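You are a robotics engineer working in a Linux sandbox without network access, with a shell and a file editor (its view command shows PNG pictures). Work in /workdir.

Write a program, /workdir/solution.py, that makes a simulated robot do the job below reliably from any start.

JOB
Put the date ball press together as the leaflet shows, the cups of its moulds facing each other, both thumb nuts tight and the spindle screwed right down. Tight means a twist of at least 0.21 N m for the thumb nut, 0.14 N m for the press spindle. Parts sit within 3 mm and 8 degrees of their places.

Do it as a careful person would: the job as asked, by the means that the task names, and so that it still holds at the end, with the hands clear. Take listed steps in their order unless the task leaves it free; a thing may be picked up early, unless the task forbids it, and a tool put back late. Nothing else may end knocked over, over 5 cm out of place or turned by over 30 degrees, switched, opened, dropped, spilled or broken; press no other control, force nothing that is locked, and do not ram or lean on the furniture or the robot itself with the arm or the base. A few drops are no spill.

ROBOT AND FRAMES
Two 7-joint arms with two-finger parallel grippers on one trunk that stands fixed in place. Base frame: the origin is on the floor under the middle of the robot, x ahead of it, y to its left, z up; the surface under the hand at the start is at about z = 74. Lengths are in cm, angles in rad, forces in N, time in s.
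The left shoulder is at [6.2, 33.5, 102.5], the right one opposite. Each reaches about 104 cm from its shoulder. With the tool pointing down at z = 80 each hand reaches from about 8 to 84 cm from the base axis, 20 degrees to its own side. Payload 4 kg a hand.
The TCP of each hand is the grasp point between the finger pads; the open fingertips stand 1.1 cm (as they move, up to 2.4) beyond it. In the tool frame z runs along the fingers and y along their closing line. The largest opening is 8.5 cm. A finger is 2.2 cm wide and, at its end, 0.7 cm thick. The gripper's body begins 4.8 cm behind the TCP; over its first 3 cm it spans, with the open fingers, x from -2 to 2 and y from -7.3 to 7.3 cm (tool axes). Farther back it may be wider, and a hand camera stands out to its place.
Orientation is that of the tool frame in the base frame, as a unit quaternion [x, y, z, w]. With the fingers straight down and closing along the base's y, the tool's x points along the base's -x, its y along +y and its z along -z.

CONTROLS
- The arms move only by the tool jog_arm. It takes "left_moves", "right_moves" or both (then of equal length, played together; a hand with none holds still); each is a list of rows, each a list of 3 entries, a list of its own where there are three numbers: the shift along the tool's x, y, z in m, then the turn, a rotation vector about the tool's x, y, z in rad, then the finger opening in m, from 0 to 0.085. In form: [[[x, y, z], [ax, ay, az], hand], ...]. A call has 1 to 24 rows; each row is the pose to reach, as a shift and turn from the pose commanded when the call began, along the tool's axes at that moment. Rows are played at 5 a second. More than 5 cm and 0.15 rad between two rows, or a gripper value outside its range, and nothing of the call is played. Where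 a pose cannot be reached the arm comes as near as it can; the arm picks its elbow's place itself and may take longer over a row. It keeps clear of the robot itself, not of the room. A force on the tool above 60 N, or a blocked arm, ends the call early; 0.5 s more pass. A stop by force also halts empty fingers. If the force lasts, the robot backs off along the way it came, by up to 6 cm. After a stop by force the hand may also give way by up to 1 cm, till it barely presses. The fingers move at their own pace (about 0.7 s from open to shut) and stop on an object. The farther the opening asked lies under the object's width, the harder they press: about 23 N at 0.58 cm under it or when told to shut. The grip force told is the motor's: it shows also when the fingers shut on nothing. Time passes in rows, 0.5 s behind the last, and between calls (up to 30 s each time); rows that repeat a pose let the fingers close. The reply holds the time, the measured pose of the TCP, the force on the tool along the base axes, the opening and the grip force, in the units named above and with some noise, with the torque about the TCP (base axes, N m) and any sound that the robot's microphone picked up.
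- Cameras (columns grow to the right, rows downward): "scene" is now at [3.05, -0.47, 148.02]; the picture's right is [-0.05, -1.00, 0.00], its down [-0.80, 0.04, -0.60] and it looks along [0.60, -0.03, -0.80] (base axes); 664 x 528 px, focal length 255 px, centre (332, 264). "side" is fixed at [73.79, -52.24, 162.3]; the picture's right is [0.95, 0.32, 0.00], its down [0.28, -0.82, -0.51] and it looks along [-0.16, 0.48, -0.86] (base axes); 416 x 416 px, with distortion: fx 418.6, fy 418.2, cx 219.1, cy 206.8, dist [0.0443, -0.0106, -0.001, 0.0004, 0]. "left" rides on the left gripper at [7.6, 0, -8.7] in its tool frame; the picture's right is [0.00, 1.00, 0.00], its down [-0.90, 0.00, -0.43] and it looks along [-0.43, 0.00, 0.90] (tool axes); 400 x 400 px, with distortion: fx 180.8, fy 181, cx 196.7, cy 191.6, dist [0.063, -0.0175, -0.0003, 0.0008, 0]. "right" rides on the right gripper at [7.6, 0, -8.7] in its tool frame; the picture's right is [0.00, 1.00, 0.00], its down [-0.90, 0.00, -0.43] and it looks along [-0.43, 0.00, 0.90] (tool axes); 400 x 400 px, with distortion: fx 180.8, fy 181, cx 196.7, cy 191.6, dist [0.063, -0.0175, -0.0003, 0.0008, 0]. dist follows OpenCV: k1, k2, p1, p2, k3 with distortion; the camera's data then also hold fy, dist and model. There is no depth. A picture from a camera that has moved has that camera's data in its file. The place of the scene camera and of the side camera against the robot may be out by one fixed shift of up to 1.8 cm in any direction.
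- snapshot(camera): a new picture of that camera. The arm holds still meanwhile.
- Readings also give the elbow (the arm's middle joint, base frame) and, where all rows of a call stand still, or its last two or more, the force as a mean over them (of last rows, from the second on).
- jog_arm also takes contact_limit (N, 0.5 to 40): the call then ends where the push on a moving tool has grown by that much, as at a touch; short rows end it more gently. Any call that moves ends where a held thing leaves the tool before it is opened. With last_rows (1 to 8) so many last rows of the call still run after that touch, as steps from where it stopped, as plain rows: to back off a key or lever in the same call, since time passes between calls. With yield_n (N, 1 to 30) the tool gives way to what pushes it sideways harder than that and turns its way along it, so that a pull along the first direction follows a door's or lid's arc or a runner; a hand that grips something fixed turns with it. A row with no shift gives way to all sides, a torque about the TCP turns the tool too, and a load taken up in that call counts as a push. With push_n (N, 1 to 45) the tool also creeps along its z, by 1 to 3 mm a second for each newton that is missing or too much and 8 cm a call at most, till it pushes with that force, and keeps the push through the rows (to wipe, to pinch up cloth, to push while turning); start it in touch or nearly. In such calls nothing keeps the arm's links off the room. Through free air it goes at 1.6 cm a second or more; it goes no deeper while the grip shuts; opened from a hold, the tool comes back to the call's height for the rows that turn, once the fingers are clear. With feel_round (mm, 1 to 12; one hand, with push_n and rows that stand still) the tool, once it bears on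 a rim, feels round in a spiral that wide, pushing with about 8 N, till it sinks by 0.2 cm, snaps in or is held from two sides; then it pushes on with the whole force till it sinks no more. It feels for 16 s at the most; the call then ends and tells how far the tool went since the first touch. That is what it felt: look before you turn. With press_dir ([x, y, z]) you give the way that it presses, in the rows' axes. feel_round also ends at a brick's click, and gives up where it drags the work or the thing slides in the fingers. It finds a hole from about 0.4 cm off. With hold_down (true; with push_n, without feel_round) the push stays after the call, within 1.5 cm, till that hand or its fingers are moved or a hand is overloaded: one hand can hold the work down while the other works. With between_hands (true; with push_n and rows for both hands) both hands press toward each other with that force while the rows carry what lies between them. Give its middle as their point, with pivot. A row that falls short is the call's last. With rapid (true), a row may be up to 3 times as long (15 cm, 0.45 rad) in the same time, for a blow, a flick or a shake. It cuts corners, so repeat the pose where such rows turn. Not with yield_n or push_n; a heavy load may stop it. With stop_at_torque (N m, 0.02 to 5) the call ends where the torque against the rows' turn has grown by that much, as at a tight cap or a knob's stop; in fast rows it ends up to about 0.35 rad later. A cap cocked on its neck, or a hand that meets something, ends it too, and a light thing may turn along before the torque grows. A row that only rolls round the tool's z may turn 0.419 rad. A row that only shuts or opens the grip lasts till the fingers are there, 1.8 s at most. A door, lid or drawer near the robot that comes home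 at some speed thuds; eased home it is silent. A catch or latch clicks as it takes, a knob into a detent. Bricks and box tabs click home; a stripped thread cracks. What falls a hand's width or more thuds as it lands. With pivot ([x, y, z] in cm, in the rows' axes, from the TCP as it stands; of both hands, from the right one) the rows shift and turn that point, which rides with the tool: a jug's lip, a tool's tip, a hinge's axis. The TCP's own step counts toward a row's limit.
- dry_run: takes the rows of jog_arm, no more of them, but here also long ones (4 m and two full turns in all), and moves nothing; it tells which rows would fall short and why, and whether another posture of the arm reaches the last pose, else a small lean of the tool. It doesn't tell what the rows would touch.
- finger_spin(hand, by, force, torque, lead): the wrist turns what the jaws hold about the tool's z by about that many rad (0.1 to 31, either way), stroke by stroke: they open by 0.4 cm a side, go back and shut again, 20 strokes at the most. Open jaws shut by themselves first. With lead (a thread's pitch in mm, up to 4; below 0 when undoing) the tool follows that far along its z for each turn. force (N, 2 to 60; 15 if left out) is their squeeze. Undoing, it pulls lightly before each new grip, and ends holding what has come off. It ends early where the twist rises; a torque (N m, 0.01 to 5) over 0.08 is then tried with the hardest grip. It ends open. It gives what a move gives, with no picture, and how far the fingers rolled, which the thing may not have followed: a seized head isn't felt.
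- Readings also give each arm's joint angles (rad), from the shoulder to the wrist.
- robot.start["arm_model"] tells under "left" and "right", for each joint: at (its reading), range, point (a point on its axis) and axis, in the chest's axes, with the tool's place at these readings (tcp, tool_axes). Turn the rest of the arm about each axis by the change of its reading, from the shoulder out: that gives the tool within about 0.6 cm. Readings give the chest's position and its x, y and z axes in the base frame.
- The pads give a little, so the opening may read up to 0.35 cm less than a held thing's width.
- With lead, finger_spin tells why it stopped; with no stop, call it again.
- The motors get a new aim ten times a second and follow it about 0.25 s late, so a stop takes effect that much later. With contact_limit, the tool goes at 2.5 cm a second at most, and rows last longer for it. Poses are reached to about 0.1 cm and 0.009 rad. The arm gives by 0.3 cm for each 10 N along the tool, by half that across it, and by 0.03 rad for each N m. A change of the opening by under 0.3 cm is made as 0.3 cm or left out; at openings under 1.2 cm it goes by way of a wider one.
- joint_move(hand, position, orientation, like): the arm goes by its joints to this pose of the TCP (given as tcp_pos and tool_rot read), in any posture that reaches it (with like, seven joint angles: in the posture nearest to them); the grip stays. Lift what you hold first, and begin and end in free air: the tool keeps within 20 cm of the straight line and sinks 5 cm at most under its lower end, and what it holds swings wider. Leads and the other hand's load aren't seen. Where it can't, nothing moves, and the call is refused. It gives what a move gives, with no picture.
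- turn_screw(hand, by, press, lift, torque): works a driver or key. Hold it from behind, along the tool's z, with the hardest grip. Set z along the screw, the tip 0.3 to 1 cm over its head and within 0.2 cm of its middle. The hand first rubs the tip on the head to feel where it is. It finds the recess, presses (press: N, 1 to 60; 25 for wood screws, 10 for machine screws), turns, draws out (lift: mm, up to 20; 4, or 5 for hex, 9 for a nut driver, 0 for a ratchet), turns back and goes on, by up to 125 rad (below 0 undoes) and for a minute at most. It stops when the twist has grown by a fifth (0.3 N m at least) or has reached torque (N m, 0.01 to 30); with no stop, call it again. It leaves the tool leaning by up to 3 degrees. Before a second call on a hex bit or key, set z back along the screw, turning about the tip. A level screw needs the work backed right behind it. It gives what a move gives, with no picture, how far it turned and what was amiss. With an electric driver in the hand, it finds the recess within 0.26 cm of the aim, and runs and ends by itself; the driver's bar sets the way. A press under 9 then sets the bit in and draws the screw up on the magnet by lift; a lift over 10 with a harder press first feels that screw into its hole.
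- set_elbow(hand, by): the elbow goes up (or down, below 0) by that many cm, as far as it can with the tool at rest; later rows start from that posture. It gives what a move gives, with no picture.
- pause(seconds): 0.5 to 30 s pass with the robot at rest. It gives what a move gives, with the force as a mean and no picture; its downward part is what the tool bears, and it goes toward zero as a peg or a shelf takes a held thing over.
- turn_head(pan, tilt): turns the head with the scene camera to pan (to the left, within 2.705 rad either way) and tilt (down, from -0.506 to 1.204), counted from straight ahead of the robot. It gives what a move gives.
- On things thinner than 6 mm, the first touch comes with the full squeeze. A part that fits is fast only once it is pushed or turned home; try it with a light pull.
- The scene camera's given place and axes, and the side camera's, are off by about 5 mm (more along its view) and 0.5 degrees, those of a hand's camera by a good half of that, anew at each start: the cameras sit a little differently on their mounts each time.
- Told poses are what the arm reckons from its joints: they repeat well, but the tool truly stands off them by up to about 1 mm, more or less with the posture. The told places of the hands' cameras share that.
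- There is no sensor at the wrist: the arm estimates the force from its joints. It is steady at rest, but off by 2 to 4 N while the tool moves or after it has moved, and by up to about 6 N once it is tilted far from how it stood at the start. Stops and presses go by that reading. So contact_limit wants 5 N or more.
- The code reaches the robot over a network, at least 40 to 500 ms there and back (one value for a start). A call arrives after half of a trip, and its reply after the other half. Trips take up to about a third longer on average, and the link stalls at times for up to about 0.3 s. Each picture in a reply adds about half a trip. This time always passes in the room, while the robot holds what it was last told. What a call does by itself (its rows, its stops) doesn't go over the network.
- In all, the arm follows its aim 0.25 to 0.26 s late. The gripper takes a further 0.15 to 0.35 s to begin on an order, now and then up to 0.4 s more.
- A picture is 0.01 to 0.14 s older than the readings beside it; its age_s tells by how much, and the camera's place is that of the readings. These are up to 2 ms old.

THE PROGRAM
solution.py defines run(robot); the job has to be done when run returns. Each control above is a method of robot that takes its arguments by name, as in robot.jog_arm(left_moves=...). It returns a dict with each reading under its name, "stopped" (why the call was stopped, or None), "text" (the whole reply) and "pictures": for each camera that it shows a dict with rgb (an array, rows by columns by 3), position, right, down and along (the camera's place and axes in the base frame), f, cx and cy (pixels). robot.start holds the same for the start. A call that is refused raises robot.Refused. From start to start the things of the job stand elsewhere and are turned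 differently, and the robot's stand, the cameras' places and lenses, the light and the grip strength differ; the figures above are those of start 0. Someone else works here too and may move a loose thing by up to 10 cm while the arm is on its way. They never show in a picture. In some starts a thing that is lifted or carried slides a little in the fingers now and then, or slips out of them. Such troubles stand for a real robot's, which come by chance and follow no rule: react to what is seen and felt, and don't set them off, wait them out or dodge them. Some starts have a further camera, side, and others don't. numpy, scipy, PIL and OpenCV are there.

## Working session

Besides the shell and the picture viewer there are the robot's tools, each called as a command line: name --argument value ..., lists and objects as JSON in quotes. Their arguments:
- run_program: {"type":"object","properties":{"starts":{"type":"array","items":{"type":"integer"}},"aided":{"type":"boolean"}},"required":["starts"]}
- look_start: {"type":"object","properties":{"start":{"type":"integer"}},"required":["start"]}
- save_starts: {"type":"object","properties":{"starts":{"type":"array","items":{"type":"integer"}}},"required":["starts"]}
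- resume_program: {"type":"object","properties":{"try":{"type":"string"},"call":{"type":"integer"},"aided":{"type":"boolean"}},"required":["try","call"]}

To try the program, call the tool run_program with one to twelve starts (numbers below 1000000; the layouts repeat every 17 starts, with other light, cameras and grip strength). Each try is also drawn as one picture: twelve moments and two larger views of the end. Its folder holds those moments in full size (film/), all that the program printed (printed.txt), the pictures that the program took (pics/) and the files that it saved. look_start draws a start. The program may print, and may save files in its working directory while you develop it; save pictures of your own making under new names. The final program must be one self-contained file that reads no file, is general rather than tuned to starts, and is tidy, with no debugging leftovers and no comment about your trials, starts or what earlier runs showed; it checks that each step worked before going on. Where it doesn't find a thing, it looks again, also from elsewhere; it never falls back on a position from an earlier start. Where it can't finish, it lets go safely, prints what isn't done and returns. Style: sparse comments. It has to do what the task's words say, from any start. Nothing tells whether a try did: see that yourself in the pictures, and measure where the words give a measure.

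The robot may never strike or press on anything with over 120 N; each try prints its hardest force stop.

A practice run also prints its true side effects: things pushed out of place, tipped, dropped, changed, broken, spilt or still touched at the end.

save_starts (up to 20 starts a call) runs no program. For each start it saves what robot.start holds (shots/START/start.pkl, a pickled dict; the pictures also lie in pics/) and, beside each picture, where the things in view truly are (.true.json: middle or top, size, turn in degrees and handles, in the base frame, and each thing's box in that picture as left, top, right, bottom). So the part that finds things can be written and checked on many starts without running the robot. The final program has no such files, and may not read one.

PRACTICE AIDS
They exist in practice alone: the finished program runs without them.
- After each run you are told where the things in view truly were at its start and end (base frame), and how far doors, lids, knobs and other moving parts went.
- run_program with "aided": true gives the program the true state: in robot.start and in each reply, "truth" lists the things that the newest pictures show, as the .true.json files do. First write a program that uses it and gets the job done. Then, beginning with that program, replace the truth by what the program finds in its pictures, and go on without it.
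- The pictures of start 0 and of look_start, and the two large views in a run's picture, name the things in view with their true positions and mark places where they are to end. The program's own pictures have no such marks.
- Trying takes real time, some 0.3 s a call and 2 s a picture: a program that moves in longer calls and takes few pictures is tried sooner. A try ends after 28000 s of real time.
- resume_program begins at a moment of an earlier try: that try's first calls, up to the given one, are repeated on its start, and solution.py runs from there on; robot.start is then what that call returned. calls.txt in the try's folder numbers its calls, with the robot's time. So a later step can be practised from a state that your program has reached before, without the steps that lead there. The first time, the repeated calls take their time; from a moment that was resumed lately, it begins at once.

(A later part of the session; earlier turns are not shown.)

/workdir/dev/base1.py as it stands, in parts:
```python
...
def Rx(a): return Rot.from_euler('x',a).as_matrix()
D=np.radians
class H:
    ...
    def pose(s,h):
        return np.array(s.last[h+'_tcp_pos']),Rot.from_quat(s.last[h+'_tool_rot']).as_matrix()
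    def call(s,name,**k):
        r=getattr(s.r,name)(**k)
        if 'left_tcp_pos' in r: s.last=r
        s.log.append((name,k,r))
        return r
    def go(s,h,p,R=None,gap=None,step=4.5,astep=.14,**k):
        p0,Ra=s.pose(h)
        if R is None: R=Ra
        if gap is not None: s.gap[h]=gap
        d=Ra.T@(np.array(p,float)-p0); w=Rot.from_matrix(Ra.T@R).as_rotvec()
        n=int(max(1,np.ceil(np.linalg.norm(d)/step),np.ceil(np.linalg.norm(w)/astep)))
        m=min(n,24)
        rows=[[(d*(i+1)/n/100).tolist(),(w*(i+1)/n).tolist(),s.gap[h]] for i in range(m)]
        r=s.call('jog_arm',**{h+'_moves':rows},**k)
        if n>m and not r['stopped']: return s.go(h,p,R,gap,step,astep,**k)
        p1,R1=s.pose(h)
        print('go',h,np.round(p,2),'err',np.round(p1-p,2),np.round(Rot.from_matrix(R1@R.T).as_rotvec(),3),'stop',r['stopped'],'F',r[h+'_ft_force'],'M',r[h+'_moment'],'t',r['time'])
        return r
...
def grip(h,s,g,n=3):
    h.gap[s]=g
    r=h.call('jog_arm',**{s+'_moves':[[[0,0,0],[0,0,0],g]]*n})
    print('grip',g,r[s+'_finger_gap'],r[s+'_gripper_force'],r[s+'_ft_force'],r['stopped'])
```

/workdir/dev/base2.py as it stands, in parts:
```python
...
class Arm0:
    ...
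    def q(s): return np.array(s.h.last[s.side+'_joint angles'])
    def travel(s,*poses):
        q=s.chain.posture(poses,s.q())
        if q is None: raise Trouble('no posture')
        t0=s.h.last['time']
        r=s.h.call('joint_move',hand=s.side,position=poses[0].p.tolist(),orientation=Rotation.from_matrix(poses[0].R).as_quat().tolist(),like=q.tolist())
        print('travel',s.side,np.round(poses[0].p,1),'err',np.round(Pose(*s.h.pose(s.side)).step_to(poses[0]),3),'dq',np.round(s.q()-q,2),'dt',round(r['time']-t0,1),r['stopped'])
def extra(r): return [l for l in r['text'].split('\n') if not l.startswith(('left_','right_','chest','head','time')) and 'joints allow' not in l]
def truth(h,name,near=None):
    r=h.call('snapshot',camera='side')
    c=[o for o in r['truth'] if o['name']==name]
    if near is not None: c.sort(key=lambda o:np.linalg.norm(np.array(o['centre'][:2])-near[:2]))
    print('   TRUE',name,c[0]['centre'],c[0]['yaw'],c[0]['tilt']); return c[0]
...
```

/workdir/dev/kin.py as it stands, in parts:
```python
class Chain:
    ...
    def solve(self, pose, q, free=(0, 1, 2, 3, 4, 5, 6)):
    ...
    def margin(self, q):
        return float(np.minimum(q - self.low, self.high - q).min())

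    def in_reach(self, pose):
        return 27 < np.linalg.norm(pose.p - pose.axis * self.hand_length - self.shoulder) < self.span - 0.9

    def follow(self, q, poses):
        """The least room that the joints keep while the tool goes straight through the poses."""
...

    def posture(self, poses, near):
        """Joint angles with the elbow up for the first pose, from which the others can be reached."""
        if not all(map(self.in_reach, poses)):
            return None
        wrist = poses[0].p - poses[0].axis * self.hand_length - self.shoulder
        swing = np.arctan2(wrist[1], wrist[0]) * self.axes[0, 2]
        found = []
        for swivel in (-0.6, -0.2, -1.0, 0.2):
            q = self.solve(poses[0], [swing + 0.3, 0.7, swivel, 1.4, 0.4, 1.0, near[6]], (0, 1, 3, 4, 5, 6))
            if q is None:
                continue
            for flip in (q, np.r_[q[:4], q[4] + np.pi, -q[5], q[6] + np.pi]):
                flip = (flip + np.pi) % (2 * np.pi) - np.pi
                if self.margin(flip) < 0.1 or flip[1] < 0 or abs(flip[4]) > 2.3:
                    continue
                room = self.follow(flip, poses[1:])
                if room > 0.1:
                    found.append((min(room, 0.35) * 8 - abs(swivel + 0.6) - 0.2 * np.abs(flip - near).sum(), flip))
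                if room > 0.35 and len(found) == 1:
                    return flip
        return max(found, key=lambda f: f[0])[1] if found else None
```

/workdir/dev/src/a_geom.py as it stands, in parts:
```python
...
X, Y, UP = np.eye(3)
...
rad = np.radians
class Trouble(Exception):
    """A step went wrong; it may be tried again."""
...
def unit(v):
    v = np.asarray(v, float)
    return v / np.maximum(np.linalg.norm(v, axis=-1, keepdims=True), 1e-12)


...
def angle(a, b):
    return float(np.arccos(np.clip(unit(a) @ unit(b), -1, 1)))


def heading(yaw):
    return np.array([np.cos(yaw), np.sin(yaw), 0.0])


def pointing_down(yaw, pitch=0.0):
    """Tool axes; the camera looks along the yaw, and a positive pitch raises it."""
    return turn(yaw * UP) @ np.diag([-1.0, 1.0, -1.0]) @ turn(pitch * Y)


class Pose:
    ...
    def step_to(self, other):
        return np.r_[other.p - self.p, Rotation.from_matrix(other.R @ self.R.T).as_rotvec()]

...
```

run_program --starts '[21,22]' --aided true

```text
start 21: the program ran to its end; ended at 57 s after 56 calls; force stops 0; side effects: none; picture: runs/019_start21/film.png
truly, at the start (base frame, cm): press base middle [62.6, -4.9, 80.1], turned 74.0 degrees; lower mould middle [50.0, 25.0, 75.8], turned -9.0 degrees; upper mould middle [66.2, 24.4, 76.2], turned -98.0 degrees; bridge bar middle [78.5, 16.0, 75.8], turned -94.0 degrees; coil spring middle [50.6, -25.6, 75.2], turned 0.0 degrees; coil spring middle [75.8, -32.0, 76.2], turned 70.0 degrees; thumb nut middle [60.5, -23.3, 75.7], turned 24.0 degrees; thumb nut middle [64.7, -38.5, 74.9], turned 13.0 degrees; press spindle middle [57.0, -29.0, 78.3], turned 90.0 degrees; mould board middle [65.9, 24.4, 74.5], turned -98.0 degrees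; peg board middle [64.5, -29.0, 75.6], turned -90.0 degrees
truly, at the end (base frame, cm): press base middle [62.6, -4.9, 80.1], turned 74.0 degrees; lower mould middle [50.0, 25.0, 75.8], turned -9.0 degrees; upper mould middle [66.2, 24.4, 76.2], turned -98.0 degrees; bridge bar middle [78.5, 16.0, 75.8], turned -94.0 degrees; coil spring middle [50.6, -25.6, 75.2], turned 0.0 degrees; coil spring middle [75.8, -32.0, 76.2], turned 70.0 degrees; thumb nut middle [60.5, -23.3, 75.7], turned 24.0 degrees; thumb nut middle [64.7, -38.5, 74.9], turned 13.0 degrees; press spindle middle [57.0, -29.0, 78.3], turned 90.0 degrees; peg board middle [64.5, -29.0, 75.6], turned -90.0 degrees; mould board middle [65.9, 24.4, 74.5], turned -98.0 degrees; leaflet middle [91.9, -13.8, 87.3], turned -89.0 degrees
-8.67]
29.6 [59.96, -22.09, 94.96] [0.0, 1.0, -0.001, -0.002] [2.749, -0.995, 1.789, 1.278, 0.958, 1.557, 2.327] cam [ 52.45 -22.11 103.65] [ 4.279e-01 -8.000e-04 -9.038e-01] [ 7.54 -0.04 -8.66]
go right [ 50 -22  95] err [ 0.01 -0.02 -0.04] [-0.004 -0.006 -0.002] stop None F [1.7, -0.1, -0.9] M [0.11, 0.21, -0.22] t 31.7
   now [50.01, -22.02, 94.96] [2.59, -0.869, 1.689, 1.663, 0.881, 1.421, 2.126] [ 42.43 -22.01 103.6 ] [ 0.4331 -0.0016 -0.9014]
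33.7 [50.04, -22.02, 94.96] [0.0, 1.0, -0.001, 0.001] [2.592, -0.873, 1.689, 1.658, 0.88, 1.424, 2.131] cam [ 42.44 -22.03 103.61] [ 0.433  -0.0015 -0.9014] [ 7.58 -0.03 -8.67]
35.7 [50.04, -22.02, 94.96] [0.0, 1.0, -0.001, 0.001] [2.592, -0.873, 1.689, 1.658, 0.88, 1.424, 2.131] cam [ 42.44 -22.03 103.61] [ 0.433  -0.0015 -0.9015] [ 7.58 -0.03 -8.67]
37.6 [50.04, -22.02, 94.96] [0.0, 1.0, -0.001, 0.001] [2.592, -0.873, 1.689, 1.658, 0.88, 1.424, 2.131] cam [ 42.44 -22.03 103.61] [ 0.433  -0.0015 -0.9014] [ 7.58 -0.03 -8.67]
39.6 [50.04, -22.02, 94.96] [0.0, 1.0, -0.001, 0.001] [2.592, -0.873, 1.689, 1.658, 0.88, 1.424, 2.131] cam [ 42.44 -22.03 103.61] [ 0.433  -0.0015 -0.9014] [ 7.58 -0.03 -8.67]
41.6 [50.04, -22.02, 94.96] [0.0, 1.0, -0.001, 0.001] [2.592, -0.873, 1.689, 1.658, 0.88, 1.424, 2.131] cam [ 42.44 -22.03 103.61] [ 0.433  -0.0015 -0.9014] [ 7.58 -0.03 -8.67]
43.5 [50.04, -22.02, 94.96] [0.0, 1.0, -0.001, 0.001] [2.592, -0.873, 1.689, 1.658, 0.88, 1.424, 2.131]
44.9 [50.04, -22.02, 94.96] [0.0, 1.0, -0.001, 0.001] [2.592, -0.873, 1.689, 1.658, 0.88, 1.424, 2.131]
46.4 [50.04, -22.02, 94.96] [0.0, 1.0, -0.001, 0.001] [2.592, -0.873, 1.689, 1.658, 0.88, 1.424, 2.131]
47.7 [50.04, -22.02, 94.95] [0.0, 1.0, -0.001, 0.001] [2.592, -0.873, 1.689, 1.658, 0.88, 1.424, 2.131]
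49.1 [50.04, -22.02, 94.96] [0.0, 1.0, -0.001, 0.001] [2.592, -0.873, 1.689, 1.658, 0.88, 1.424, 2.131]
50.5 [50.04, -22.02, 94.95] [0.0, 1.0, -0.001, 0.001] [2.592, -0.873, 1.689, 1.658, 0.88, 1.424, 2.131]
51.9 [50.04, -22.02, 94.96] [0.0, 1.0, -0.001, 0.001] [2.592, -0.873, 1.689, 1.658, 0.88, 1.424, 2.131]
53.3 [50.04, -22.02, 94.96] [0.0, 1.0, -0.001, 0.001] [2.592, -0.873, 1.689, 1.658, 0.88, 1.424, 2.131]
[ 42.44 -22.03 103.61] [ 0.433  -0.0015 -0.9014] 0.048
[ 42.44 -22.03 103.61] [ 0.433  -0.0015 -0.9014] 0.033
[ 42.44 -22.03 103.61] [ 0.433  -0.0015 -0.9014] 0.035
[ 42.44 -22.03 103.61] [ 0.433  -0.0015 -0.9014] 0.017
[ 42.44 -22.03 103.61] [ 0.433  -0.0015 -0.9014] 0.042
[ 42.44 -22.03 103.61] [ 0.433  -0.0015 -0.9014] 0.041

start 22: the program ran to its end; ended at 41 s after 56 calls; force stops 0; side effects: none; picture: runs/019_start22/film.png
truly, at the start (base frame, cm): press base middle [67.1, 5.4, 80.1], turned 15.0 degrees; lower mould middle [56.2, 34.6, 76.1], turned -107.0 degrees; upper mould middle [64.6, 32.0, 76.2], turned -107.0 degrees; bridge bar middle [76.3, 37.1, 76.1], turned 100.0 degrees; coil spring middle [60.1, -7.4, 76.2], turned 155.0 degrees; coil spring middle [49.2, -15.8, 74.9], turned 90.0 degrees; thumb nut middle [62.6, -11.8, 75.7], turned 73.0 degrees; thumb nut middle [65.0, -18.5, 75.7], turned 90.0 degrees; press spindle middle [57.0, -14.0, 78.3], turned 90.0 degrees; mould board middle [64.3, 32.1, 74.5], turned -107.0 degrees; peg board middle [64.5, -14.0, 75.6], turned -90.0 degrees
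truly, at the end (base frame, cm): press base middle [67.1, 5.4, 80.1], turned 15.0 degrees; lower mould middle [56.2, 34.6, 76.1], turned -107.0 degrees; upper mould middle [64.6, 32.0, 76.2], turned -107.0 degrees; bridge bar middle [76.3, 37.1, 76.1], turned 100.0 degrees; coil spring middle [60.1, -7.4, 76.2], turned 155.0 degrees; coil spring middle [49.2, -15.8, 74.9], turned 90.0 degrees; thumb nut middle [62.6, -11.8, 75.7], turned 73.0 degrees; thumb nut middle [65.0, -18.5, 75.7], turned 90.0 degrees; press spindle middle [57.0, -14.0, 78.3], turned 90.0 degrees; peg board middle [64.5, -14.0, 75.6], turned -90.0 degrees; mould board middle [64.3, 32.1, 74.5], turned -107.0 degrees
3] [ 4.288e-01  6.000e-04 -9.034e-01] [ 7.69  0.07 -8.7 ]
21.0 [59.9, -22.12, 95.03] [0.0, 1.0, 0.0, 0.0] [-0.194, 0.777, -0.801, 1.236, 0.543, 1.342, 2.566] cam [ 52.22 -22.05 103.73] [ 4.288e-01  6.000e-04 -9.034e-01] [ 7.68  0.07 -8.7 ]
go right [ 50 -22  95] err [ 0.06  0.13 -0.01] [0.    0.002 0.   ] stop None F [-0.5, 0.9, 0.6] M [-0.07, -0.05, -0.05] t 23.2
   now [50.06, -21.87, 94.99] [-0.298, 0.588, -0.866, 1.602, 0.475, 1.176, 2.47] [ 42.43 -21.79 103.65] [ 4.286e-01  8.000e-04 -9.035e-01]
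24.7 [50.07, -21.87, 94.99] [0.0, 1.0, 0.0, 0.0] [-0.298, 0.588, -0.866, 1.602, 0.475, 1.176, 2.47] cam [ 42.43 -21.79 103.66] [ 0.4289  0.001  -0.9034] [ 7.64  0.08 -8.67]
26.1 [50.07, -21.86, 94.99] [0.0, 1.0, 0.0, 0.0] [-0.298, 0.588, -0.866, 1.602, 0.475, 1.176, 2.47] cam [ 42.43 -21.79 103.65] [ 0.4288  0.001  -0.9034] [ 7.64  0.07 -8.66]
27.4 [50.07, -21.87, 94.99] [0.0, 1.0, 0.0, 0.0] [-0.298, 0.588, -0.866, 1.602, 0.475, 1.176, 2.47] cam [ 42.43 -21.78 103.66] [ 0.4288  0.001  -0.9034] [ 7.64  0.09 -8.67]
28.8 [50.07, -21.86, 94.99] [0.0, 1.0, 0.0, 0.0] [-0.298, 0.588, -0.866, 1.602, 0.475, 1.176, 2.47] cam [ 42.43 -21.79 103.65] [ 0.4288  0.001  -0.9034] [ 7.64  0.07 -8.66]
30.2 [50.07, -21.87, 94.99] [0.0, 1.0, 0.0, 0.0] [-0.298, 0.588, -0.866, 1.602, 0.475, 1.176, 2.47] cam [ 42.43 -21.78 103.66] [ 0.4288  0.001  -0.9034] [ 7.64  0.09 -8.67]
31.5 [50.07, -21.86, 94.99] [0.0, 1.0, 0.0, 0.0] [-0.298, 0.588, -0.866, 1.602, 0.475, 1.176, 2.47]
32.7 [50.07, -21.87, 94.99] [0.0, 1.0, 0.0, 0.0] [-0.298, 0.588, -0.866, 1.602, 0.475, 1.176, 2.47]
33.9 [50.07, -21.87, 94.99] [0.0, 1.0, 0.0, 0.0] [-0.298, 0.588, -0.866, 1.602, 0.475, 1.176, 2.47]
35.0 [50.07, -21.87, 94.99] [0.0, 1.0, 0.0, 0.0] [-0.298, 0.588, -0.866, 1.602, 0.475, 1.176, 2.47]
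36.2 [50.07, -21.86, 94.99] [0.0, 1.0, 0.0, 0.0] [-0.298, 0.588, -0.866, 1.602, 0.475, 1.176, 2.47]
37.4 [50.07, -21.86, 94.99] [0.0, 1.0, 0.0, 0.0] [-0.298, 0.588, -0.866, 1.602, 0.475, 1.176, 2.47]
38.5 [50.07, -21.86, 94.99] [0.0, 1.0, 0.0, 0.0] [-0.298, 0.588, -0.866, 1.602, 0.475, 1.176, 2.47]
39.7 [50.07, -21.86, 94.99] [0.0, 1.0, 0.0, 0.0] [-0.298, 0.588, -0.866, 1.602, 0.475, 1.176, 2.47]
[ 42.43 -21.78 103.65] [ 0.4288  0.001  -0.9034] 0.051
[ 42.43 -21.79 103.66] [ 0.4288  0.001  -0.9034] 0.046
[ 42.43 -21.78 103.66] [ 0.4288  0.001  -0.9034] 0.036
[ 42.43 -21.79 103.65] [ 0.4288  0.001  -0.9034] 0.055
[ 42.43 -21.79 103.65] [ 0.4288  0.001  -0.9034] 0.054
[ 42.43 -21.78 103.65] [ 0.4288  0.001  -0.9034] 0.04
```

```bash
cd /workdir; ls -la --time-style=full-iso runs/019* runs/020* | grep -E 'solution|printed|film.png'; cat runs/019*/printed.txt
```

```text
-rw-r--r--  1 agent agent   891218 1970-01-01 00:00:00.000000000 +0000 film.png
-rw-r--r--  1 agent agent     5165 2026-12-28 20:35:26.388647834 +0000 printed.txt
-rw-r--r--  1 agent agent    10368 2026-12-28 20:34:40.493921890 +0000 solution.py
-rw-r--r--  1 agent agent   829037 1970-01-01 00:00:00.000000000 +0000 film.png
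-rw-r--r--  1 agent agent     5137 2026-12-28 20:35:16.156647402 +0000 printed.txt
-rw-r--r--  1 agent agent    10368 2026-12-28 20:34:40.436584619 +0000 solution.py
1.2 [43.6, -32.47, 105.86] [0.0, 1.0, 0.001, 0.001] [2.15, -0.71, 1.382, 1.662, 0.698, 1.621, 2.36] cam [ 36.02 -32.54 114.53] [ 0.4326  0.0018 -0.9016] [ 7.56 -0.05 -8.69]
3.2 [43.6, -32.47, 105.86] [0.0, 1.0, 0.001, 0.001] [2.15, -0.71, 1.382, 1.662, 0.698, 1.621, 2.36] cam [ 36.03 -32.54 114.53] [ 0.4326  0.0019 -0.9016] [ 7.55 -0.05 -8.69]
5.2 [43.6, -32.47, 105.86] [0.0, 1.0, 0.001, 0.001] [2.15, -0.71, 1.382, 1.662, 0.698, 1.621, 2.36] cam [ 36.03 -32.54 114.53] [ 0.4326  0.0019 -0.9016] [ 7.55 -0.05 -8.69]
go right [ 55 -28 100] err [ 0.02  0.05 -0.01] [0.002 0.    0.   ] stop None F [-1.1, 0.3, -1.1] M [0.18, -0.18, -0.13] t 7.6
   now [55.02, -27.95, 99.99] [2.531, -0.885, 1.663, 1.415, 0.88, 1.597, 2.36] [ 47.43 -28.06 108.68] [ 0.4322  0.002  -0.9017]
9.5 [54.99, -27.98, 100.02] [0.0, 1.0, 0.001, 0.001] [2.529, -0.883, 1.662, 1.419, 0.88, 1.595, 2.36] cam [ 47.42 -28.06 108.68] [ 0.4322  0.0021 -0.9017] [ 7.55 -0.06 -8.68]
11.4 [54.99, -27.98, 100.02] [0.0, 1.0, 0.001, 0.001] [2.529, -0.883, 1.662, 1.419, 0.88, 1.595, 2.36] cam [ 47.42 -28.06 108.68] [ 0.4322  0.0021 -0.9017] [ 7.55 -0.06 -8.68]
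13.4 [54.99, -27.98, 100.02] [0.0, 1.0, 0.001, 0.001] [2.529, -0.883, 1.662, 1.419, 0.88, 1.595, 2.36] cam [ 47.42 -28.06 108.68] [ 0.4323  0.0021 -0.9017] [ 7.55 -0.06 -8.68]
15.5 [54.99, -27.98, 100.02] [0.0, 1.0, 0.001, 0.001] [2.529, -0.883, 1.662, 1.419, 0.88, 1.595, 2.36] cam [ 47.42 -28.06 108.69] [ 0.4322  0.0021 -0.9017] [ 7.55 -0.06 -8.69]
17.5 [54.99, -27.98, 100.02] [0.0, 1.0, 0.001, 0.001] [2.529, -0.883, 1.662, 1.419, 0.88, 1.595, 2.36] cam [ 47.42 -28.06 108.69] [ 0.4322  0.0021 -0.9017] [ 7.55 -0.06 -8.69]
go right [ 60 -22  95] err [-0.04 -0.09 -0.04] [-0.002  0.004  0.   ] stop None F [-0.1, 0.8, -0.5] M [0.05, -0.17, -0.25] t 19.7
   now [59.96, -22.09, 94.96] [2.749, -0.995, 1.789, 1.278, 0.958, 1.557, 2.327] [ 52.46 -22.1  103.65] [ 4.281e-01 -9.000e-04 -9.038e-01]
21.7 [59.96, -22.1, 94.95] [0.0, 1.0, -0.001, -0.002] [2.749, -0.995, 1.789, 1.278, 0.958, 1.557, 2.327] cam [ 52.45 -22.11 103.65] [ 4.280e-01 -8.000e-04 -9.038e-01] [ 7.54 -0.03 -8.67]
23.7 [59.96, -22.09, 94.95] [0.0, 1.0, -0.001, -0.002] [2.749, -0.995, 1.789, 1.278, 0.958, 1.557, 2.327] cam [ 52.45 -22.11 103.65] [ 4.280e-01 -8.000e-04 -9.038e-01] [ 7.54 -0.04 -8.67]
25.7 [59.96, -22.09, 94.95] [0.0, 1.0, -0.001, -0.002] [2.749, -0.995, 1.789, 1.278, 0.958, 1.557, 2.327] cam [ 52.45 -22.11 103.65] [ 4.279e-01 -7.000e-04 -9.038e-01] [ 7.54 -0.04 -8.67]
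27.6 [59.96, -22.09, 94.95] [0.0, 1.0, -0.001, -0.002] [2.749, -0.995, 1.789, 1.278, 0.958, 1.557, 2.327] cam [ 52.45 -22.11 103.65] [ 4.280e-01 -8.000e-04 -9.038e-01] [ 7.54 -0.04 -8.67]
29.6 [59.96, -22.09, 94.96] [0.0, 1.0, -0.001, -0.002] [2.749, -0.995, 1.789, 1.278, 0.958, 1.557, 2.327] cam [ 52.45 -22.11 103.65] [ 4.279e-01 -8.000e-04 -9.038e-01] [ 7.54 -0.04 -8.66]
go right [ 50 -22  95] err [ 0.01 -0.02 -0.04] [-0.004 -0.006 -0.002] stop None F [1.7, -0.1, -0.9] M [0.11, 0.21, -0.22] t 31.7
   now [50.01, -22.02, 94.96] [2.59, -0.869, 1.689, 1.663, 0.881, 1.421, 2.126] [ 42.43 -22.01 103.6 ] [ 0.4331 -0.0016 -0.9014]
33.7 [50.04, -22.02, 94.96] [0.0, 1.0, -0.001, 0.001] [2.592, -0.873, 1.689, 1.658, 0.88, 1.424, 2.131] cam [ 42.44 -22.03 103.61] [ 0.433  -0.0015 -0.9014] [ 7.58 -0.03 -8.67]
35.7 [50.04, -22.02, 94.96] [0.0, 1.0, -0.001, 0.001] [2.592, -0.873, 1.689, 1.658, 0.88, 1.424, 2.131] cam [ 42.44 -22.03 103.61] [ 0.433  -0.0015 -0.9015] [ 7.58 -0.03 -8.67]
37.6 [50.04, -22.02, 94.96] [0.0, 1.0, -0.001, 0.001] [2.592, -0.873, 1.689, 1.658, 0.88, 1.424, 2.131] cam [ 42.44 -22.03 103.61] [ 0.433  -0.0015 -0.9014] [ 7.58 -0.03 -8.67]
39.6 [50.04, -22.02, 94.96] [0.0, 1.0, -0.001, 0.001] [2.592, -0.873, 1.689, 1.658, 0.88, 1.424, 2.131] cam [ 42.44 -22.03 103.61] [ 0.433  -0.0015 -0.9014] [ 7.58 -0.03 -8.67]
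41.6 [50.04, -22.02, 94.96] [0.0, 1.0, -0.001, 0.001] [2.592, -0.873, 1.689, 1.658, 0.88, 1.424, 2.131] cam [ 42.44 -22.03 103.61] [ 0.433  -0.0015 -0.9014] [ 7.58 -0.03 -8.67]
43.5 [50.04, -22.02, 94.96] [0.0, 1.0, -0.001, 0.001] [2.592, -0.873, 1.689, 1.658, 0.88, 1.424, 2.131]
44.9 [50.04, -22.02, 94.96] [0.0, 1.0, -0.001, 0.001] [2.592, -0.873, 1.689, 1.658, 0.88, 1.424, 2.131]
46.4 [50.04, -22.02, 94.96] [0.0, 1.0, -0.001, 0.001] [2.592, -0.873, 1.689, 1.658, 0.88, 1.424, 2.131]
47.7 [50.04, -22.02, 94.95] [0.0, 1.0, -0.001, 0.001] [2.592, -0.873, 1.689, 1.658, 0.88, 1.424, 2.131]
49.1 [50.04, -22.02, 94.96] [0.0, 1.0, -0.001, 0.001] [2.592, -0.873, 1.689, 1.658, 0.88, 1.424, 2.131]
50.5 [50.04, -22.02, 94.95] [0.0, 1.0, -0.001, 0.001] [2.592, -0.873, 1.689, 1.658, 0.88, 1.424, 2.131]
51.9 [50.04, -22.02, 94.96] [0.0, 1.0, -0.001, 0.001] [2.592, -0.873, 1.689, 1.658, 0.88, 1.424, 2.131]
53.3 [50.04, -22.02, 94.96] [0.0, 1.0, -0.001, 0.001] [2.592, -0.873, 1.689, 1.658, 0.88, 1.424, 2.131]
[ 42.44 -22.03 103.61] [ 0.433  -0.0015 -0.9014] 0.048
[ 42.44 -22.03 103.61] [ 0.433  -0.0015 -0.9014] 0.033
[ 42.44 -22.03 103.61] [ 0.433  -0.0015 -0.9014] 0.035
[ 42.44 -22.03 103.61] [ 0.433  -0.0015 -0.9014] 0.017
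[ 42.44 -22.03 103.61] [ 0.433  -0.0015 -0.9014] 0.042
[ 42.44 -22.03 103.61] [ 0.433  -0.0015 -0.9014] 0.041
1.1 [50.96, -18.9, 103.38] [0.0, 1.0, 0.0, 0.0] [-0.222, 0.548, -0.895, 1.367, 0.422, 1.424, 2.48] cam [ 43.29 -18.81 112.06] [ 4.287e-01  7.000e-04 -9.034e-01] [ 7.67  0.09 -8.68]
2.5 [50.96, -18.9, 103.38] [0.0, 1.0, 0.0, 0.0] [-0.222, 0.548, -0.895, 1.367, 0.422, 1.424, 2.48] cam [ 43.3  -18.81 112.06] [ 4.287e-01  8.000e-04 -9.034e-01] [ 7.66  0.09 -8.68]
3.8 [50.96, -18.9, 103.38] [0.0, 1.0, 0.0, 0.0] [-0.222, 0.548, -0.895, 1.367, 0.422, 1.424, 2.48] cam [ 43.3  -18.81 112.06] [ 4.287e-01  8.000e-04 -9.034e-01] [ 7.66  0.09 -8.68]
go right [ 55 -28 100] err [ 0.05 -0.02 -0.02] [0.004 0.004 0.   ] stop None F [-0.1, 0.8, 0.8] M [-0.24, 0.02, 0.01] t 5.2
   now [55.05, -28.02, 99.98] [-0.391, 0.621, -0.869, 1.363, 0.468, 1.37, 2.665] [ 47.39 -28.   108.66] [ 0.4277  0.0021 -0.904 ]
6.5 [55.02, -27.98, 100.02] [0.0, 1.0, 0.0, 0.0] [-0.387, 0.62, -0.869, 1.367, 0.469, 1.368, 2.662] cam [ 47.36 -27.93 108.7 ] [ 4.289e-01  9.000e-04 -9.034e-01] [ 7.66  0.05 -8.68]
7.9 [55.02, -27.98, 100.01] [0.0, 1.0, 0.0, 0.0] [-0.387, 0.62, -0.869, 1.367, 0.469, 1.368, 2.662] cam [ 47.36 -27.93 108.69] [ 4.287e-01  9.000e-04 -9.035e-01] [ 7.66  0.05 -8.68]
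9.3 [55.02, -27.98, 100.01] [0.0, 1.0, 0.0, 0.0] [-0.387, 0.62, -0.869, 1.367, 0.469, 1.368, 2.662] cam [ 47.36 -27.93 108.69] [ 4.288e-01  9.000e-04 -9.034e-01] [ 7.66  0.05 -8.68]
10.6 [55.02, -27.98, 100.01] [0.0, 1.0, 0.0, 0.0] [-0.387, 0.62, -0.869, 1.367, 0.469, 1.368, 2.662] cam [ 47.36 -27.93 108.69] [ 4.288e-01  9.000e-04 -9.034e-01] [ 7.66  0.05 -8.68]
12.0 [55.02, -27.98, 100.01] [0.0, 1.0, 0.0, 0.0] [-0.387, 0.62, -0.869, 1.367, 0.469, 1.368, 2.662] cam [ 47.36 -27.93 108.69] [ 4.288e-01  9.000e-04 -9.034e-01] [ 7.66  0.05 -8.68]
go right [ 60 -22  95] err [-0.09 -0.13  0.06] [0. 0. 0.] stop None F [0.3, 0.1, 0.4] M [-0.12, 0.23, 0.13] t 14.2
   now [59.91, -22.13, 95.06] [-0.194, 0.777, -0.801, 1.236, 0.543, 1.342, 2.566] [ 52.21 -22.05 103.75] [ 4.293e-01  7.000e-04 -9.032e-01]
15.6 [59.9, -22.12, 95.02] [0.0, 1.0, 0.0, -0.001] [-0.194, 0.777, -0.801, 1.236, 0.543, 1.342, 2.566] cam [ 52.22 -22.04 103.72] [ 4.287e-01  7.000e-04 -9.035e-01] [ 7.7   0.08 -8.68]
16.9 [59.9, -22.12, 95.03] [0.0, 1.0, 0.0, 0.0] [-0.194, 0.777, -0.801, 1.236, 0.543, 1.342, 2.566] cam [ 52.22 -22.05 103.73] [ 4.288e-01  6.000e-04 -9.034e-01] [ 7.68  0.07 -8.7 ]
18.3 [59.9, -22.11, 95.03] [0.0, 1.0, 0.0, 0.0] [-0.194, 0.777, -0.801, 1.236, 0.543, 1.342, 2.566] cam [ 52.22 -22.05 103.73] [ 4.288e-01  6.000e-04 -9.034e-01] [ 7.68  0.06 -8.7 ]
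19.6 [59.9, -22.11, 95.03] [0.0, 1.0, 0.0, 0.0] [-0.194, 0.777, -0.801, 1.236, 0.543, 1.342, 2.566] cam [ 52.21 -22.04 103.73] [ 4.288e-01  6.000e-04 -9.034e-01] [ 7.69  0.07 -8.7 ]
21.0 [59.9, -22.12, 95.03] [0.0, 1.0, 0.0, 0.0] [-0.194, 0.777, -0.801, 1.236, 0.543, 1.342, 2.566] cam [ 52.22 -22.05 103.73] [ 4.288e-01  6.000e-04 -9.034e-01] [ 7.68  0.07 -8.7 ]
go right [ 50 -22  95] err [ 0.06  0.13 -0.01] [0.    0.002 0.   ] stop None F [-0.5, 0.9, 0.6] M [-0.07, -0.05, -0.05] t 23.2
   now [50.06, -21.87, 94.99] [-0.298, 0.588, -0.866, 1.602, 0.475, 1.176, 2.47] [ 42.43 -21.79 103.65] [ 4.286e-01  8.000e-04 -9.035e-01]
24.7 [50.07, -21.87, 94.99] [0.0, 1.0, 0.0, 0.0] [-0.298, 0.588, -0.866, 1.602, 0.475, 1.176, 2.47] cam [ 42.43 -21.79 103.66] [ 0.4289  0.001  -0.9034] [ 7.64  0.08 -8.67]
26.1 [50.07, -21.86, 94.99] [0.0, 1.0, 0.0, 0.0] [-0.298, 0.588, -0.866, 1.602, 0.475, 1.176, 2.47] cam [ 42.43 -21.79 103.65] [ 0.4288  0.001  -0.9034] [ 7.64  0.07 -8.66]
27.4 [50.07, -21.87, 94.99] [0.0, 1.0, 0.0, 0.0] [-0.298, 0.588, -0.866, 1.602, 0.475, 1.176, 2.47] cam [ 42.43 -21.78 103.66] [ 0.4288  0.001  -0.9034] [ 7.64  0.09 -8.67]
28.8 [50.07, -21.86, 94.99] [0.0, 1.0, 0.0, 0.0] [-0.298, 0.588, -0.866, 1.602, 0.475, 1.176, 2.47] cam [ 42.43 -21.79 103.65] [ 0.4288  0.001  -0.9034] [ 7.64  0.07 -8.66]
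30.2 [50.07, -21.87, 94.99] [0.0, 1.0, 0.0, 0.0] [-0.298, 0.588, -0.866, 1.602, 0.475, 1.176, 2.47] cam [ 42.43 -21.78 103.66] [ 0.4288  0.001  -0.9034] [ 7.64  0.09 -8.67]
31.5 [50.07, -21.86, 94.99] [0.0, 1.0, 0.0, 0.0] [-0.298, 0.588, -0.866, 1.602, 0.475, 1.176, 2.47]
32.7 [50.07, -21.87, 94.99] [0.0, 1.0, 0.0, 0.0] [-0.298, 0.588, -0.866, 1.602, 0.475, 1.176, 2.47]
33.9 [50.07, -21.87, 94.99] [0.0, 1.0, 0.0, 0.0] [-0.298, 0.588, -0.866, 1.602, 0.475, 1.176, 2.47]
35.0 [50.07, -21.87, 94.99] [0.0, 1.0, 0.0, 0.0] [-0.298, 0.588, -0.866, 1.602, 0.475, 1.176, 2.47]
36.2 [50.07, -21.86, 94.99] [0.0, 1.0, 0.0, 0.0] [-0.298, 0.588, -0.866, 1.602, 0.475, 1.176, 2.47]
37.4 [50.07, -21.86, 94.99] [0.0, 1.0, 0.0, 0.0] [-0.298, 0.588, -0.866, 1.602, 0.475, 1.176, 2.47]
38.5 [50.07, -21.86, 94.99] [0.0, 1.0, 0.0, 0.0] [-0.298, 0.588, -0.866, 1.602, 0.475, 1.176, 2.47]
39.7 [50.07, -21.86, 94.99] [0.0, 1.0, 0.0, 0.0] [-0.298, 0.588, -0.866, 1.602, 0.475, 1.176, 2.47]
[ 42.43 -21.78 103.65] [ 0.4288  0.001  -0.9034] 0.051
[ 42.43 -21.79 103.66] [ 0.4288  0.001  -0.9034] 0.046
[ 42.43 -21.78 103.66] [ 0.4288  0.001  -0.9034] 0.036
[ 42.43 -21.79 103.65] [ 0.4288  0.001  -0.9034] 0.055
[ 42.43 -21.79 103.65] [ 0.4288  0.001  -0.9034] 0.054
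[ 42.43 -21.78 103.65] [ 0.4288  0.001  -0.9034] 0.04ls: cannot access 'runs/020*': No such file or directory
```

```bash
cd /workdir
python3 - <<'EOF'
import pickle,numpy as np
for s in range(17):
    st=pickle.load(open(f'shots/{s}/start.pkl','rb'))
    print(s,st['left_joint angles'],st['right_joint angles'])
print(st['arm_model']['right']['range'], st['arm_model']['left']['range'])
print(st['arm_model']['right']['point'],st['arm_model']['right']['axis'])
EOF
```

```text
0 [0.323, 0.405, -0.372, 1.342, 0.145, 1.422, 2.452] [-0.88, 0.565, -1.532, 1.522, 0.565, 1.593, 2.51]
1 [0.147, 0.293, -0.415, 1.484, 0.122, 1.389, 2.571] [-0.361, 0.553, -0.984, 1.506, 0.466, 1.333, 2.477]
2 [0.141, 0.382, -0.548, 1.435, 0.201, 1.381, 2.445] [-0.597, 0.361, -1.281, 1.573, 0.347, 1.47, 2.442]
3 [-0.012, 0.572, -0.717, 1.26, 0.368, 1.438, 2.47] [-0.738, 0.651, -1.475, 1.574, 0.651, 1.508, 2.382]
4 [-0.052, 0.38, -0.766, 1.471, 0.265, 1.395, 2.417] [-0.51, 0.592, -1.002, 1.508, 0.508, 1.321, 2.604]
5 [-0.625, 0.548, -1.22, 1.583, 0.522, 1.377, 2.491] [-0.274, 0.538, -0.93, 1.398, 0.429, 1.415, 2.489]
6 [-0.079, 0.496, -0.609, 1.442, 0.286, 1.293, 2.588] [-0.757, 0.532, -1.408, 1.461, 0.525, 1.583, 2.525]
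7 [-0.087, 0.351, -0.771, 1.461, 0.244, 1.428, 2.454] [-0.609, 0.632, -1.36, 1.511, 0.618, 1.494, 2.384]
8 [-0.396, 0.408, -0.876, 1.422, 0.314, 1.454, 2.665] [-0.119, 0.585, -0.782, 1.417, 0.415, 1.307, 2.456]
9 [-0.072, 0.281, -0.658, 1.463, 0.171, 1.457, 2.555] [-0.342, 0.567, -1.018, 1.45, 0.483, 1.391, 2.452]
10 [0.22, 0.346, -0.422, 1.365, 0.14, 1.461, 2.506] [-0.415, 0.613, -0.951, 1.463, 0.503, 1.325, 2.571]
11 [0.127, 0.323, -0.506, 1.361, 0.155, 1.496, 2.519] [-0.745, 0.688, -1.492, 1.62, 0.688, 1.482, 2.346]
12 [0.321, 0.386, -0.358, 1.321, 0.133, 1.456, 2.473] [-0.574, 0.691, -1.089, 1.44, 0.613, 1.377, 2.608]
13 [0.672, 0.328, -0.124, 1.513, 0.042, 1.304, 2.342] [-0.759, 0.529, -1.405, 1.457, 0.522, 1.585, 2.531]
14 [0.127, 0.354, -0.539, 1.405, 0.18, 1.433, 2.477] [0.583, 0.515, 1.084, 1.478, -0.457, 1.417, -2.625]
15 [-0.169, 0.56, -0.813, 1.426, 0.408, 1.328, 2.477] [-0.312, 0.553, -0.97, 1.442, 0.457, 1.386, 2.471]
16 [0.262, 0.389, -0.424, 1.381, 0.159, 1.405, 2.459] [0.585, 0.531, 1.065, 1.497, -0.468, 1.388, -2.634]
[[-3.05433, 3.05433], [-2.19911, 2.19911], [-3.05433, 3.05433], [0.03491, 2.53073], [-3.05433, 3.05433], [-2.04204, 2.04204], [-3.05433, 3.05433]] [[-3.05433, 3.05433], [-2.19911, 2.19911], [-3.05433, 3.05433], [0.03491, 2.53073], [-3.05433, 3.05433], [-2.04204, 2.04204], [-3.05433, 3.05433]]
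[[6.0, -33.0, -12.84], [6.3, -33.45, 0.0], [15.52, -28.11, 18.15], [24.63, -21.71, 36.01], [42.78, -31.13, 31.94], [51.9, -36.17, 30.01], [51.93, -36.15, 13.27]] [[0.0, 0.0, 1.0], [-0.5518, 0.834, 0.0], [-0.4219, -0.2791, -0.8626], [0.3616, 0.8207, -0.4424], [-0.8599, 0.4769, 0.1818], [0.4851, 0.8745, 0.0005], [-0.0014, 0.0002, 1.0]]
```

```bash
cd /workdir && python3 - <<'EOF'
s=open('dev/kin.py').read()
old=s[s.index('    def posture(self, poses, near):'):]
new='''    def postures(self, poses, near):
        """Joint angles with the elbow up for the first pose from which the others can be reached, best first."""
        if not all(map(self.in_reach, poses)):
            return []
        wrist = poses[0].p - poses[0].axis * self.hand_length - self.shoulder
        swing = np.arctan2(wrist[1], wrist[0]) * self.axes[0, 2]
        found = []
        for swivel in (-0.6, -1.1, -0.1):
            q = self.solve(poses[0], [swing + 0.3, 0.7, swivel, 1.4, 0.4, 1.0, near[6]], (0, 1, 3, 4, 5, 6))
            if q is None or q[1] < 0:
                continue
            variants = [q, flipped(q, 4)]
            if near[1] < 0:
                variants += [flipped(v, 0) for v in variants]
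            for v in variants:
                v = (v + np.pi) % (2 * np.pi) - np.pi
                room = self.follow(v, poses[1:]) if self.margin(v) > 0.1 and abs(v[4]) < 2.3 else 0.0
                if room > 0.1:
                    merit = min(room, 0.35) * 8 - abs(swivel + 0.6) - 0.2 * np.abs(v - near).sum() - 5 * (v[1] < 0)
                    found.append((merit, room, v))
            if near[1] > 0 and any(f[1] > 0.35 for f in found):
                break
        return [f[2] for f in sorted(found, key=lambda f: -f[0])]
'''
s=s.replace(old,new)
s='''def flipped(q, first):
    """The same arm pose with three successive joints in their other solution."""
    q = np.array(q)
    q[first:first + 3] = q[first] + np.pi, -q[first + 1], q[first + 2] + np.pi
    return q


'''+s
open('dev/kin.py','w').write(s)
s=open('dev/base2.py').read()
a=s.index('    def travel'); b=s.index('def extra')
s=s[:a]+'''    def travel(s,*poses):
        for q in s.chain.postures(poses,s.q()):
            t0=s.h.last['time']
            try: r=s.h.call('joint_move',hand=s.side,position=poses[0].p.tolist(),orientation=Rotation.from_matrix(poses[0].R).as_quat().tolist(),like=q.tolist())
            except s.h.r.Refused as e: print('refused',e); continue
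            print('travel',s.side,np.round(poses[0].p,1),'err',np.abs(Pose(*s.h.pose(s.side)).step_to(poses[0])).max().round(2),'dq',np.abs(s.q()-q).max().round(2),'dt',round(r['time']-t0,1),r['stopped'])
            return
        raise Trouble('no posture')
'''+s[b:]
open('dev/base2.py','w').write(s)
EOF
cat > dev/g1.py <<'EOF'
import time
def aiming(target,yaw,pitch,dist,side=0):
    R=pointing_down(yaw,pitch)
    return Pose(np.array(target)-R@(np.array([7.6,side,-8.7])+unit([-.22,0,1])*dist),R)
def run(robot):
    h=H(robot); A={s:Arm0(h,s) for s in('left','right')}; data=[]; t00=time.time()
    tr={}
    def shot(s,tag):
        h.call('jog_arm',**{s+'_moves':[[[0,0,0],[0,0,0],h.gap[s]]]})
        r=h.call('snapshot',camera=s); h.log.clear(); p=dict(r['pictures'][s])
        p['rgb']=cv2.imencode('.png',p['rgb'])[1]
        data.append(dict(tag=tag,side=s,pic=p,read={k:v for k,v in h.last.items() if k.startswith(s)},truth=r['truth']))
        return r['truth']
    def go(s,pose,*then):
        if A[s].q()[1]>0 and A[s].chain.follow(A[s].q(),[pose,*then])>.15 and angle(h.pose(s)[1][:,0],pose.R[:,0])<1.2: h.go(s,pose.p,pose.R)
        else: A[s].travel(pose,*then)
    def up(s,z=98):
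        p,R=h.pose(s)
        if p[2]<z-1:
            sh=A[s].chain.shoulder; d=unit((sh-p)*[1,1,0])
            h.go(s,p+d*4*(np.linalg.norm((sh-p)[:2])>60)+UP*(z-p[2]))
    things=[]
    def note(T):
        for o in T:
            things[:]=[x for x in things if not(x['name']==o['name'] and (x['name'] not in('coil spring','thumb nut') or np.linalg.norm(np.subtract(x['centre'],o['centre']))<1))]+[o]
    note(robot.start['truth'])
    park={'left':Pose([36,42,102],pointing_down(0)),'right':Pose([36,-42,102],pointing_down(0))}
    go('right',park['right'])
    for s,g in(('left',1),('right',-1)):
        for x,y,pt in((50,32,0),(66,36,-8),(66,16,-8),(52,8,0)):
            go(s,Pose([x,g*y,101],pointing_down(0,rad(pt)))); note(shot(s,'survey'))
        for o in sorted(things,key=lambda o:o['centre'][0]):
            if o['name'] in('leaflet','mould board') or (o['centre'][1]>5)!=(s=='left') and o['name']!='press base': continue
            c=np.array(o['centre']); big=o['size'][0]>10
            if o['name']=='peg board': c=c+7.5*heading(rad(o['yaw']-90 if np.sin(rad(o['yaw']))<0 else o['yaw']+90))
            if o['name']=='press base': c[2]=80
            d=(c-A[s].chain.shoulder); yaw=np.arctan2(d[1],d[0])*.6
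            for side in(-6,6):
                for pt in(0,-10,-20,-30,-40):
                    P=aiming(c,yaw,rad(pt),24 if big else 22.5,side)
                    P.p[2]=max(P.p[2],89.5)
                    if A[s].chain.in_reach(P+UP*3): break
                try: go(s,P); shot(s,o['name'])
                except Trouble as e: print('skip',o['name'],e)
        up(s); go(s,park[s])
    B=[o for o in things if o['name']=='press base'][0]; c=np.array(B['centre']); e=heading(rad(B['yaw']))
    lane=np.mean([o['centre'][1]+(-11 if o['name']=='mould board' else 8.5) for o in things if 'board' in o['name']])
    post=min((c+7.8*e,c-7.8*e),key=lambda p:p[0]); post[2]=82.3
    s='left' if post[1]>0 else 'right'; R=pointing_down(0); h.gap[s]=.045
    go(s,Pose(post+UP*12,R),Pose(post,R)); shot(s,'post'); h.go(s,post,R); grip(h,s,0.)
    goal=np.array([40,lane,82.3]); n=int(np.linalg.norm(goal-post)/2)+1
    h.go(s,goal,R,step=1.5)
    grip(h,s,.045); h.go(s,goal+UP*14,R)
    h.gap[s]=.085
    B2=[o for o in shot(s,'pulled') if o['name']=='press base'][0]; print('PULL',B['centre'],B['yaw'],'post',post,'->',goal,B2['centre'],B2['yaw'],B2['tilt'])
    c=np.array(B2['centre']); c[2]=80
    go(s,park[s])
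    for s,g in(('left',1),('right',-1)):
        for yaw,pt,side,dist in((0,0,0,26),(60,12,5,24),(120,0,-5,28),(180,12,0,24),(240,0,5,26),(180,-12,-5,26),(90,-12,0,24),(0,15,5,24)):
            try:
                P=aiming(c,rad(yaw)*g,rad(pt),dist,side); P.p[2]=max(P.p[2],91.5)
                go(s,P); shot(s,'calib')
            except Trouble as e: print('skip calib',e)
        up(s); go(s,park[s])
    pickle.dump(dict(data=data,arm_model=robot.start['arm_model']),open('data.pkl','wb')); print('real',time.time()-t00,len(data))
    print('PULL',B['centre'],B['yaw'],'post',post,'->',goal,B2['centre'],B2['yaw'],B2['tilt'])
EOF
sed -i "s/        print('go',h,np.round(p,2)/        if QUIET and not r['stopped'] and np.abs(p1-p).max()<.3: return r\n        print('go',h,np.round(p,2)/; s/^D=np.radians/D=np.radians; QUIET=False/" dev/base1.py
cat dev/src/a_geom.py dev/kin.py dev/base1.py dev/base2.py dev/g1.py > solution.py; echo "QUIET=True" >> solution.py
```

```text
(no output)
```

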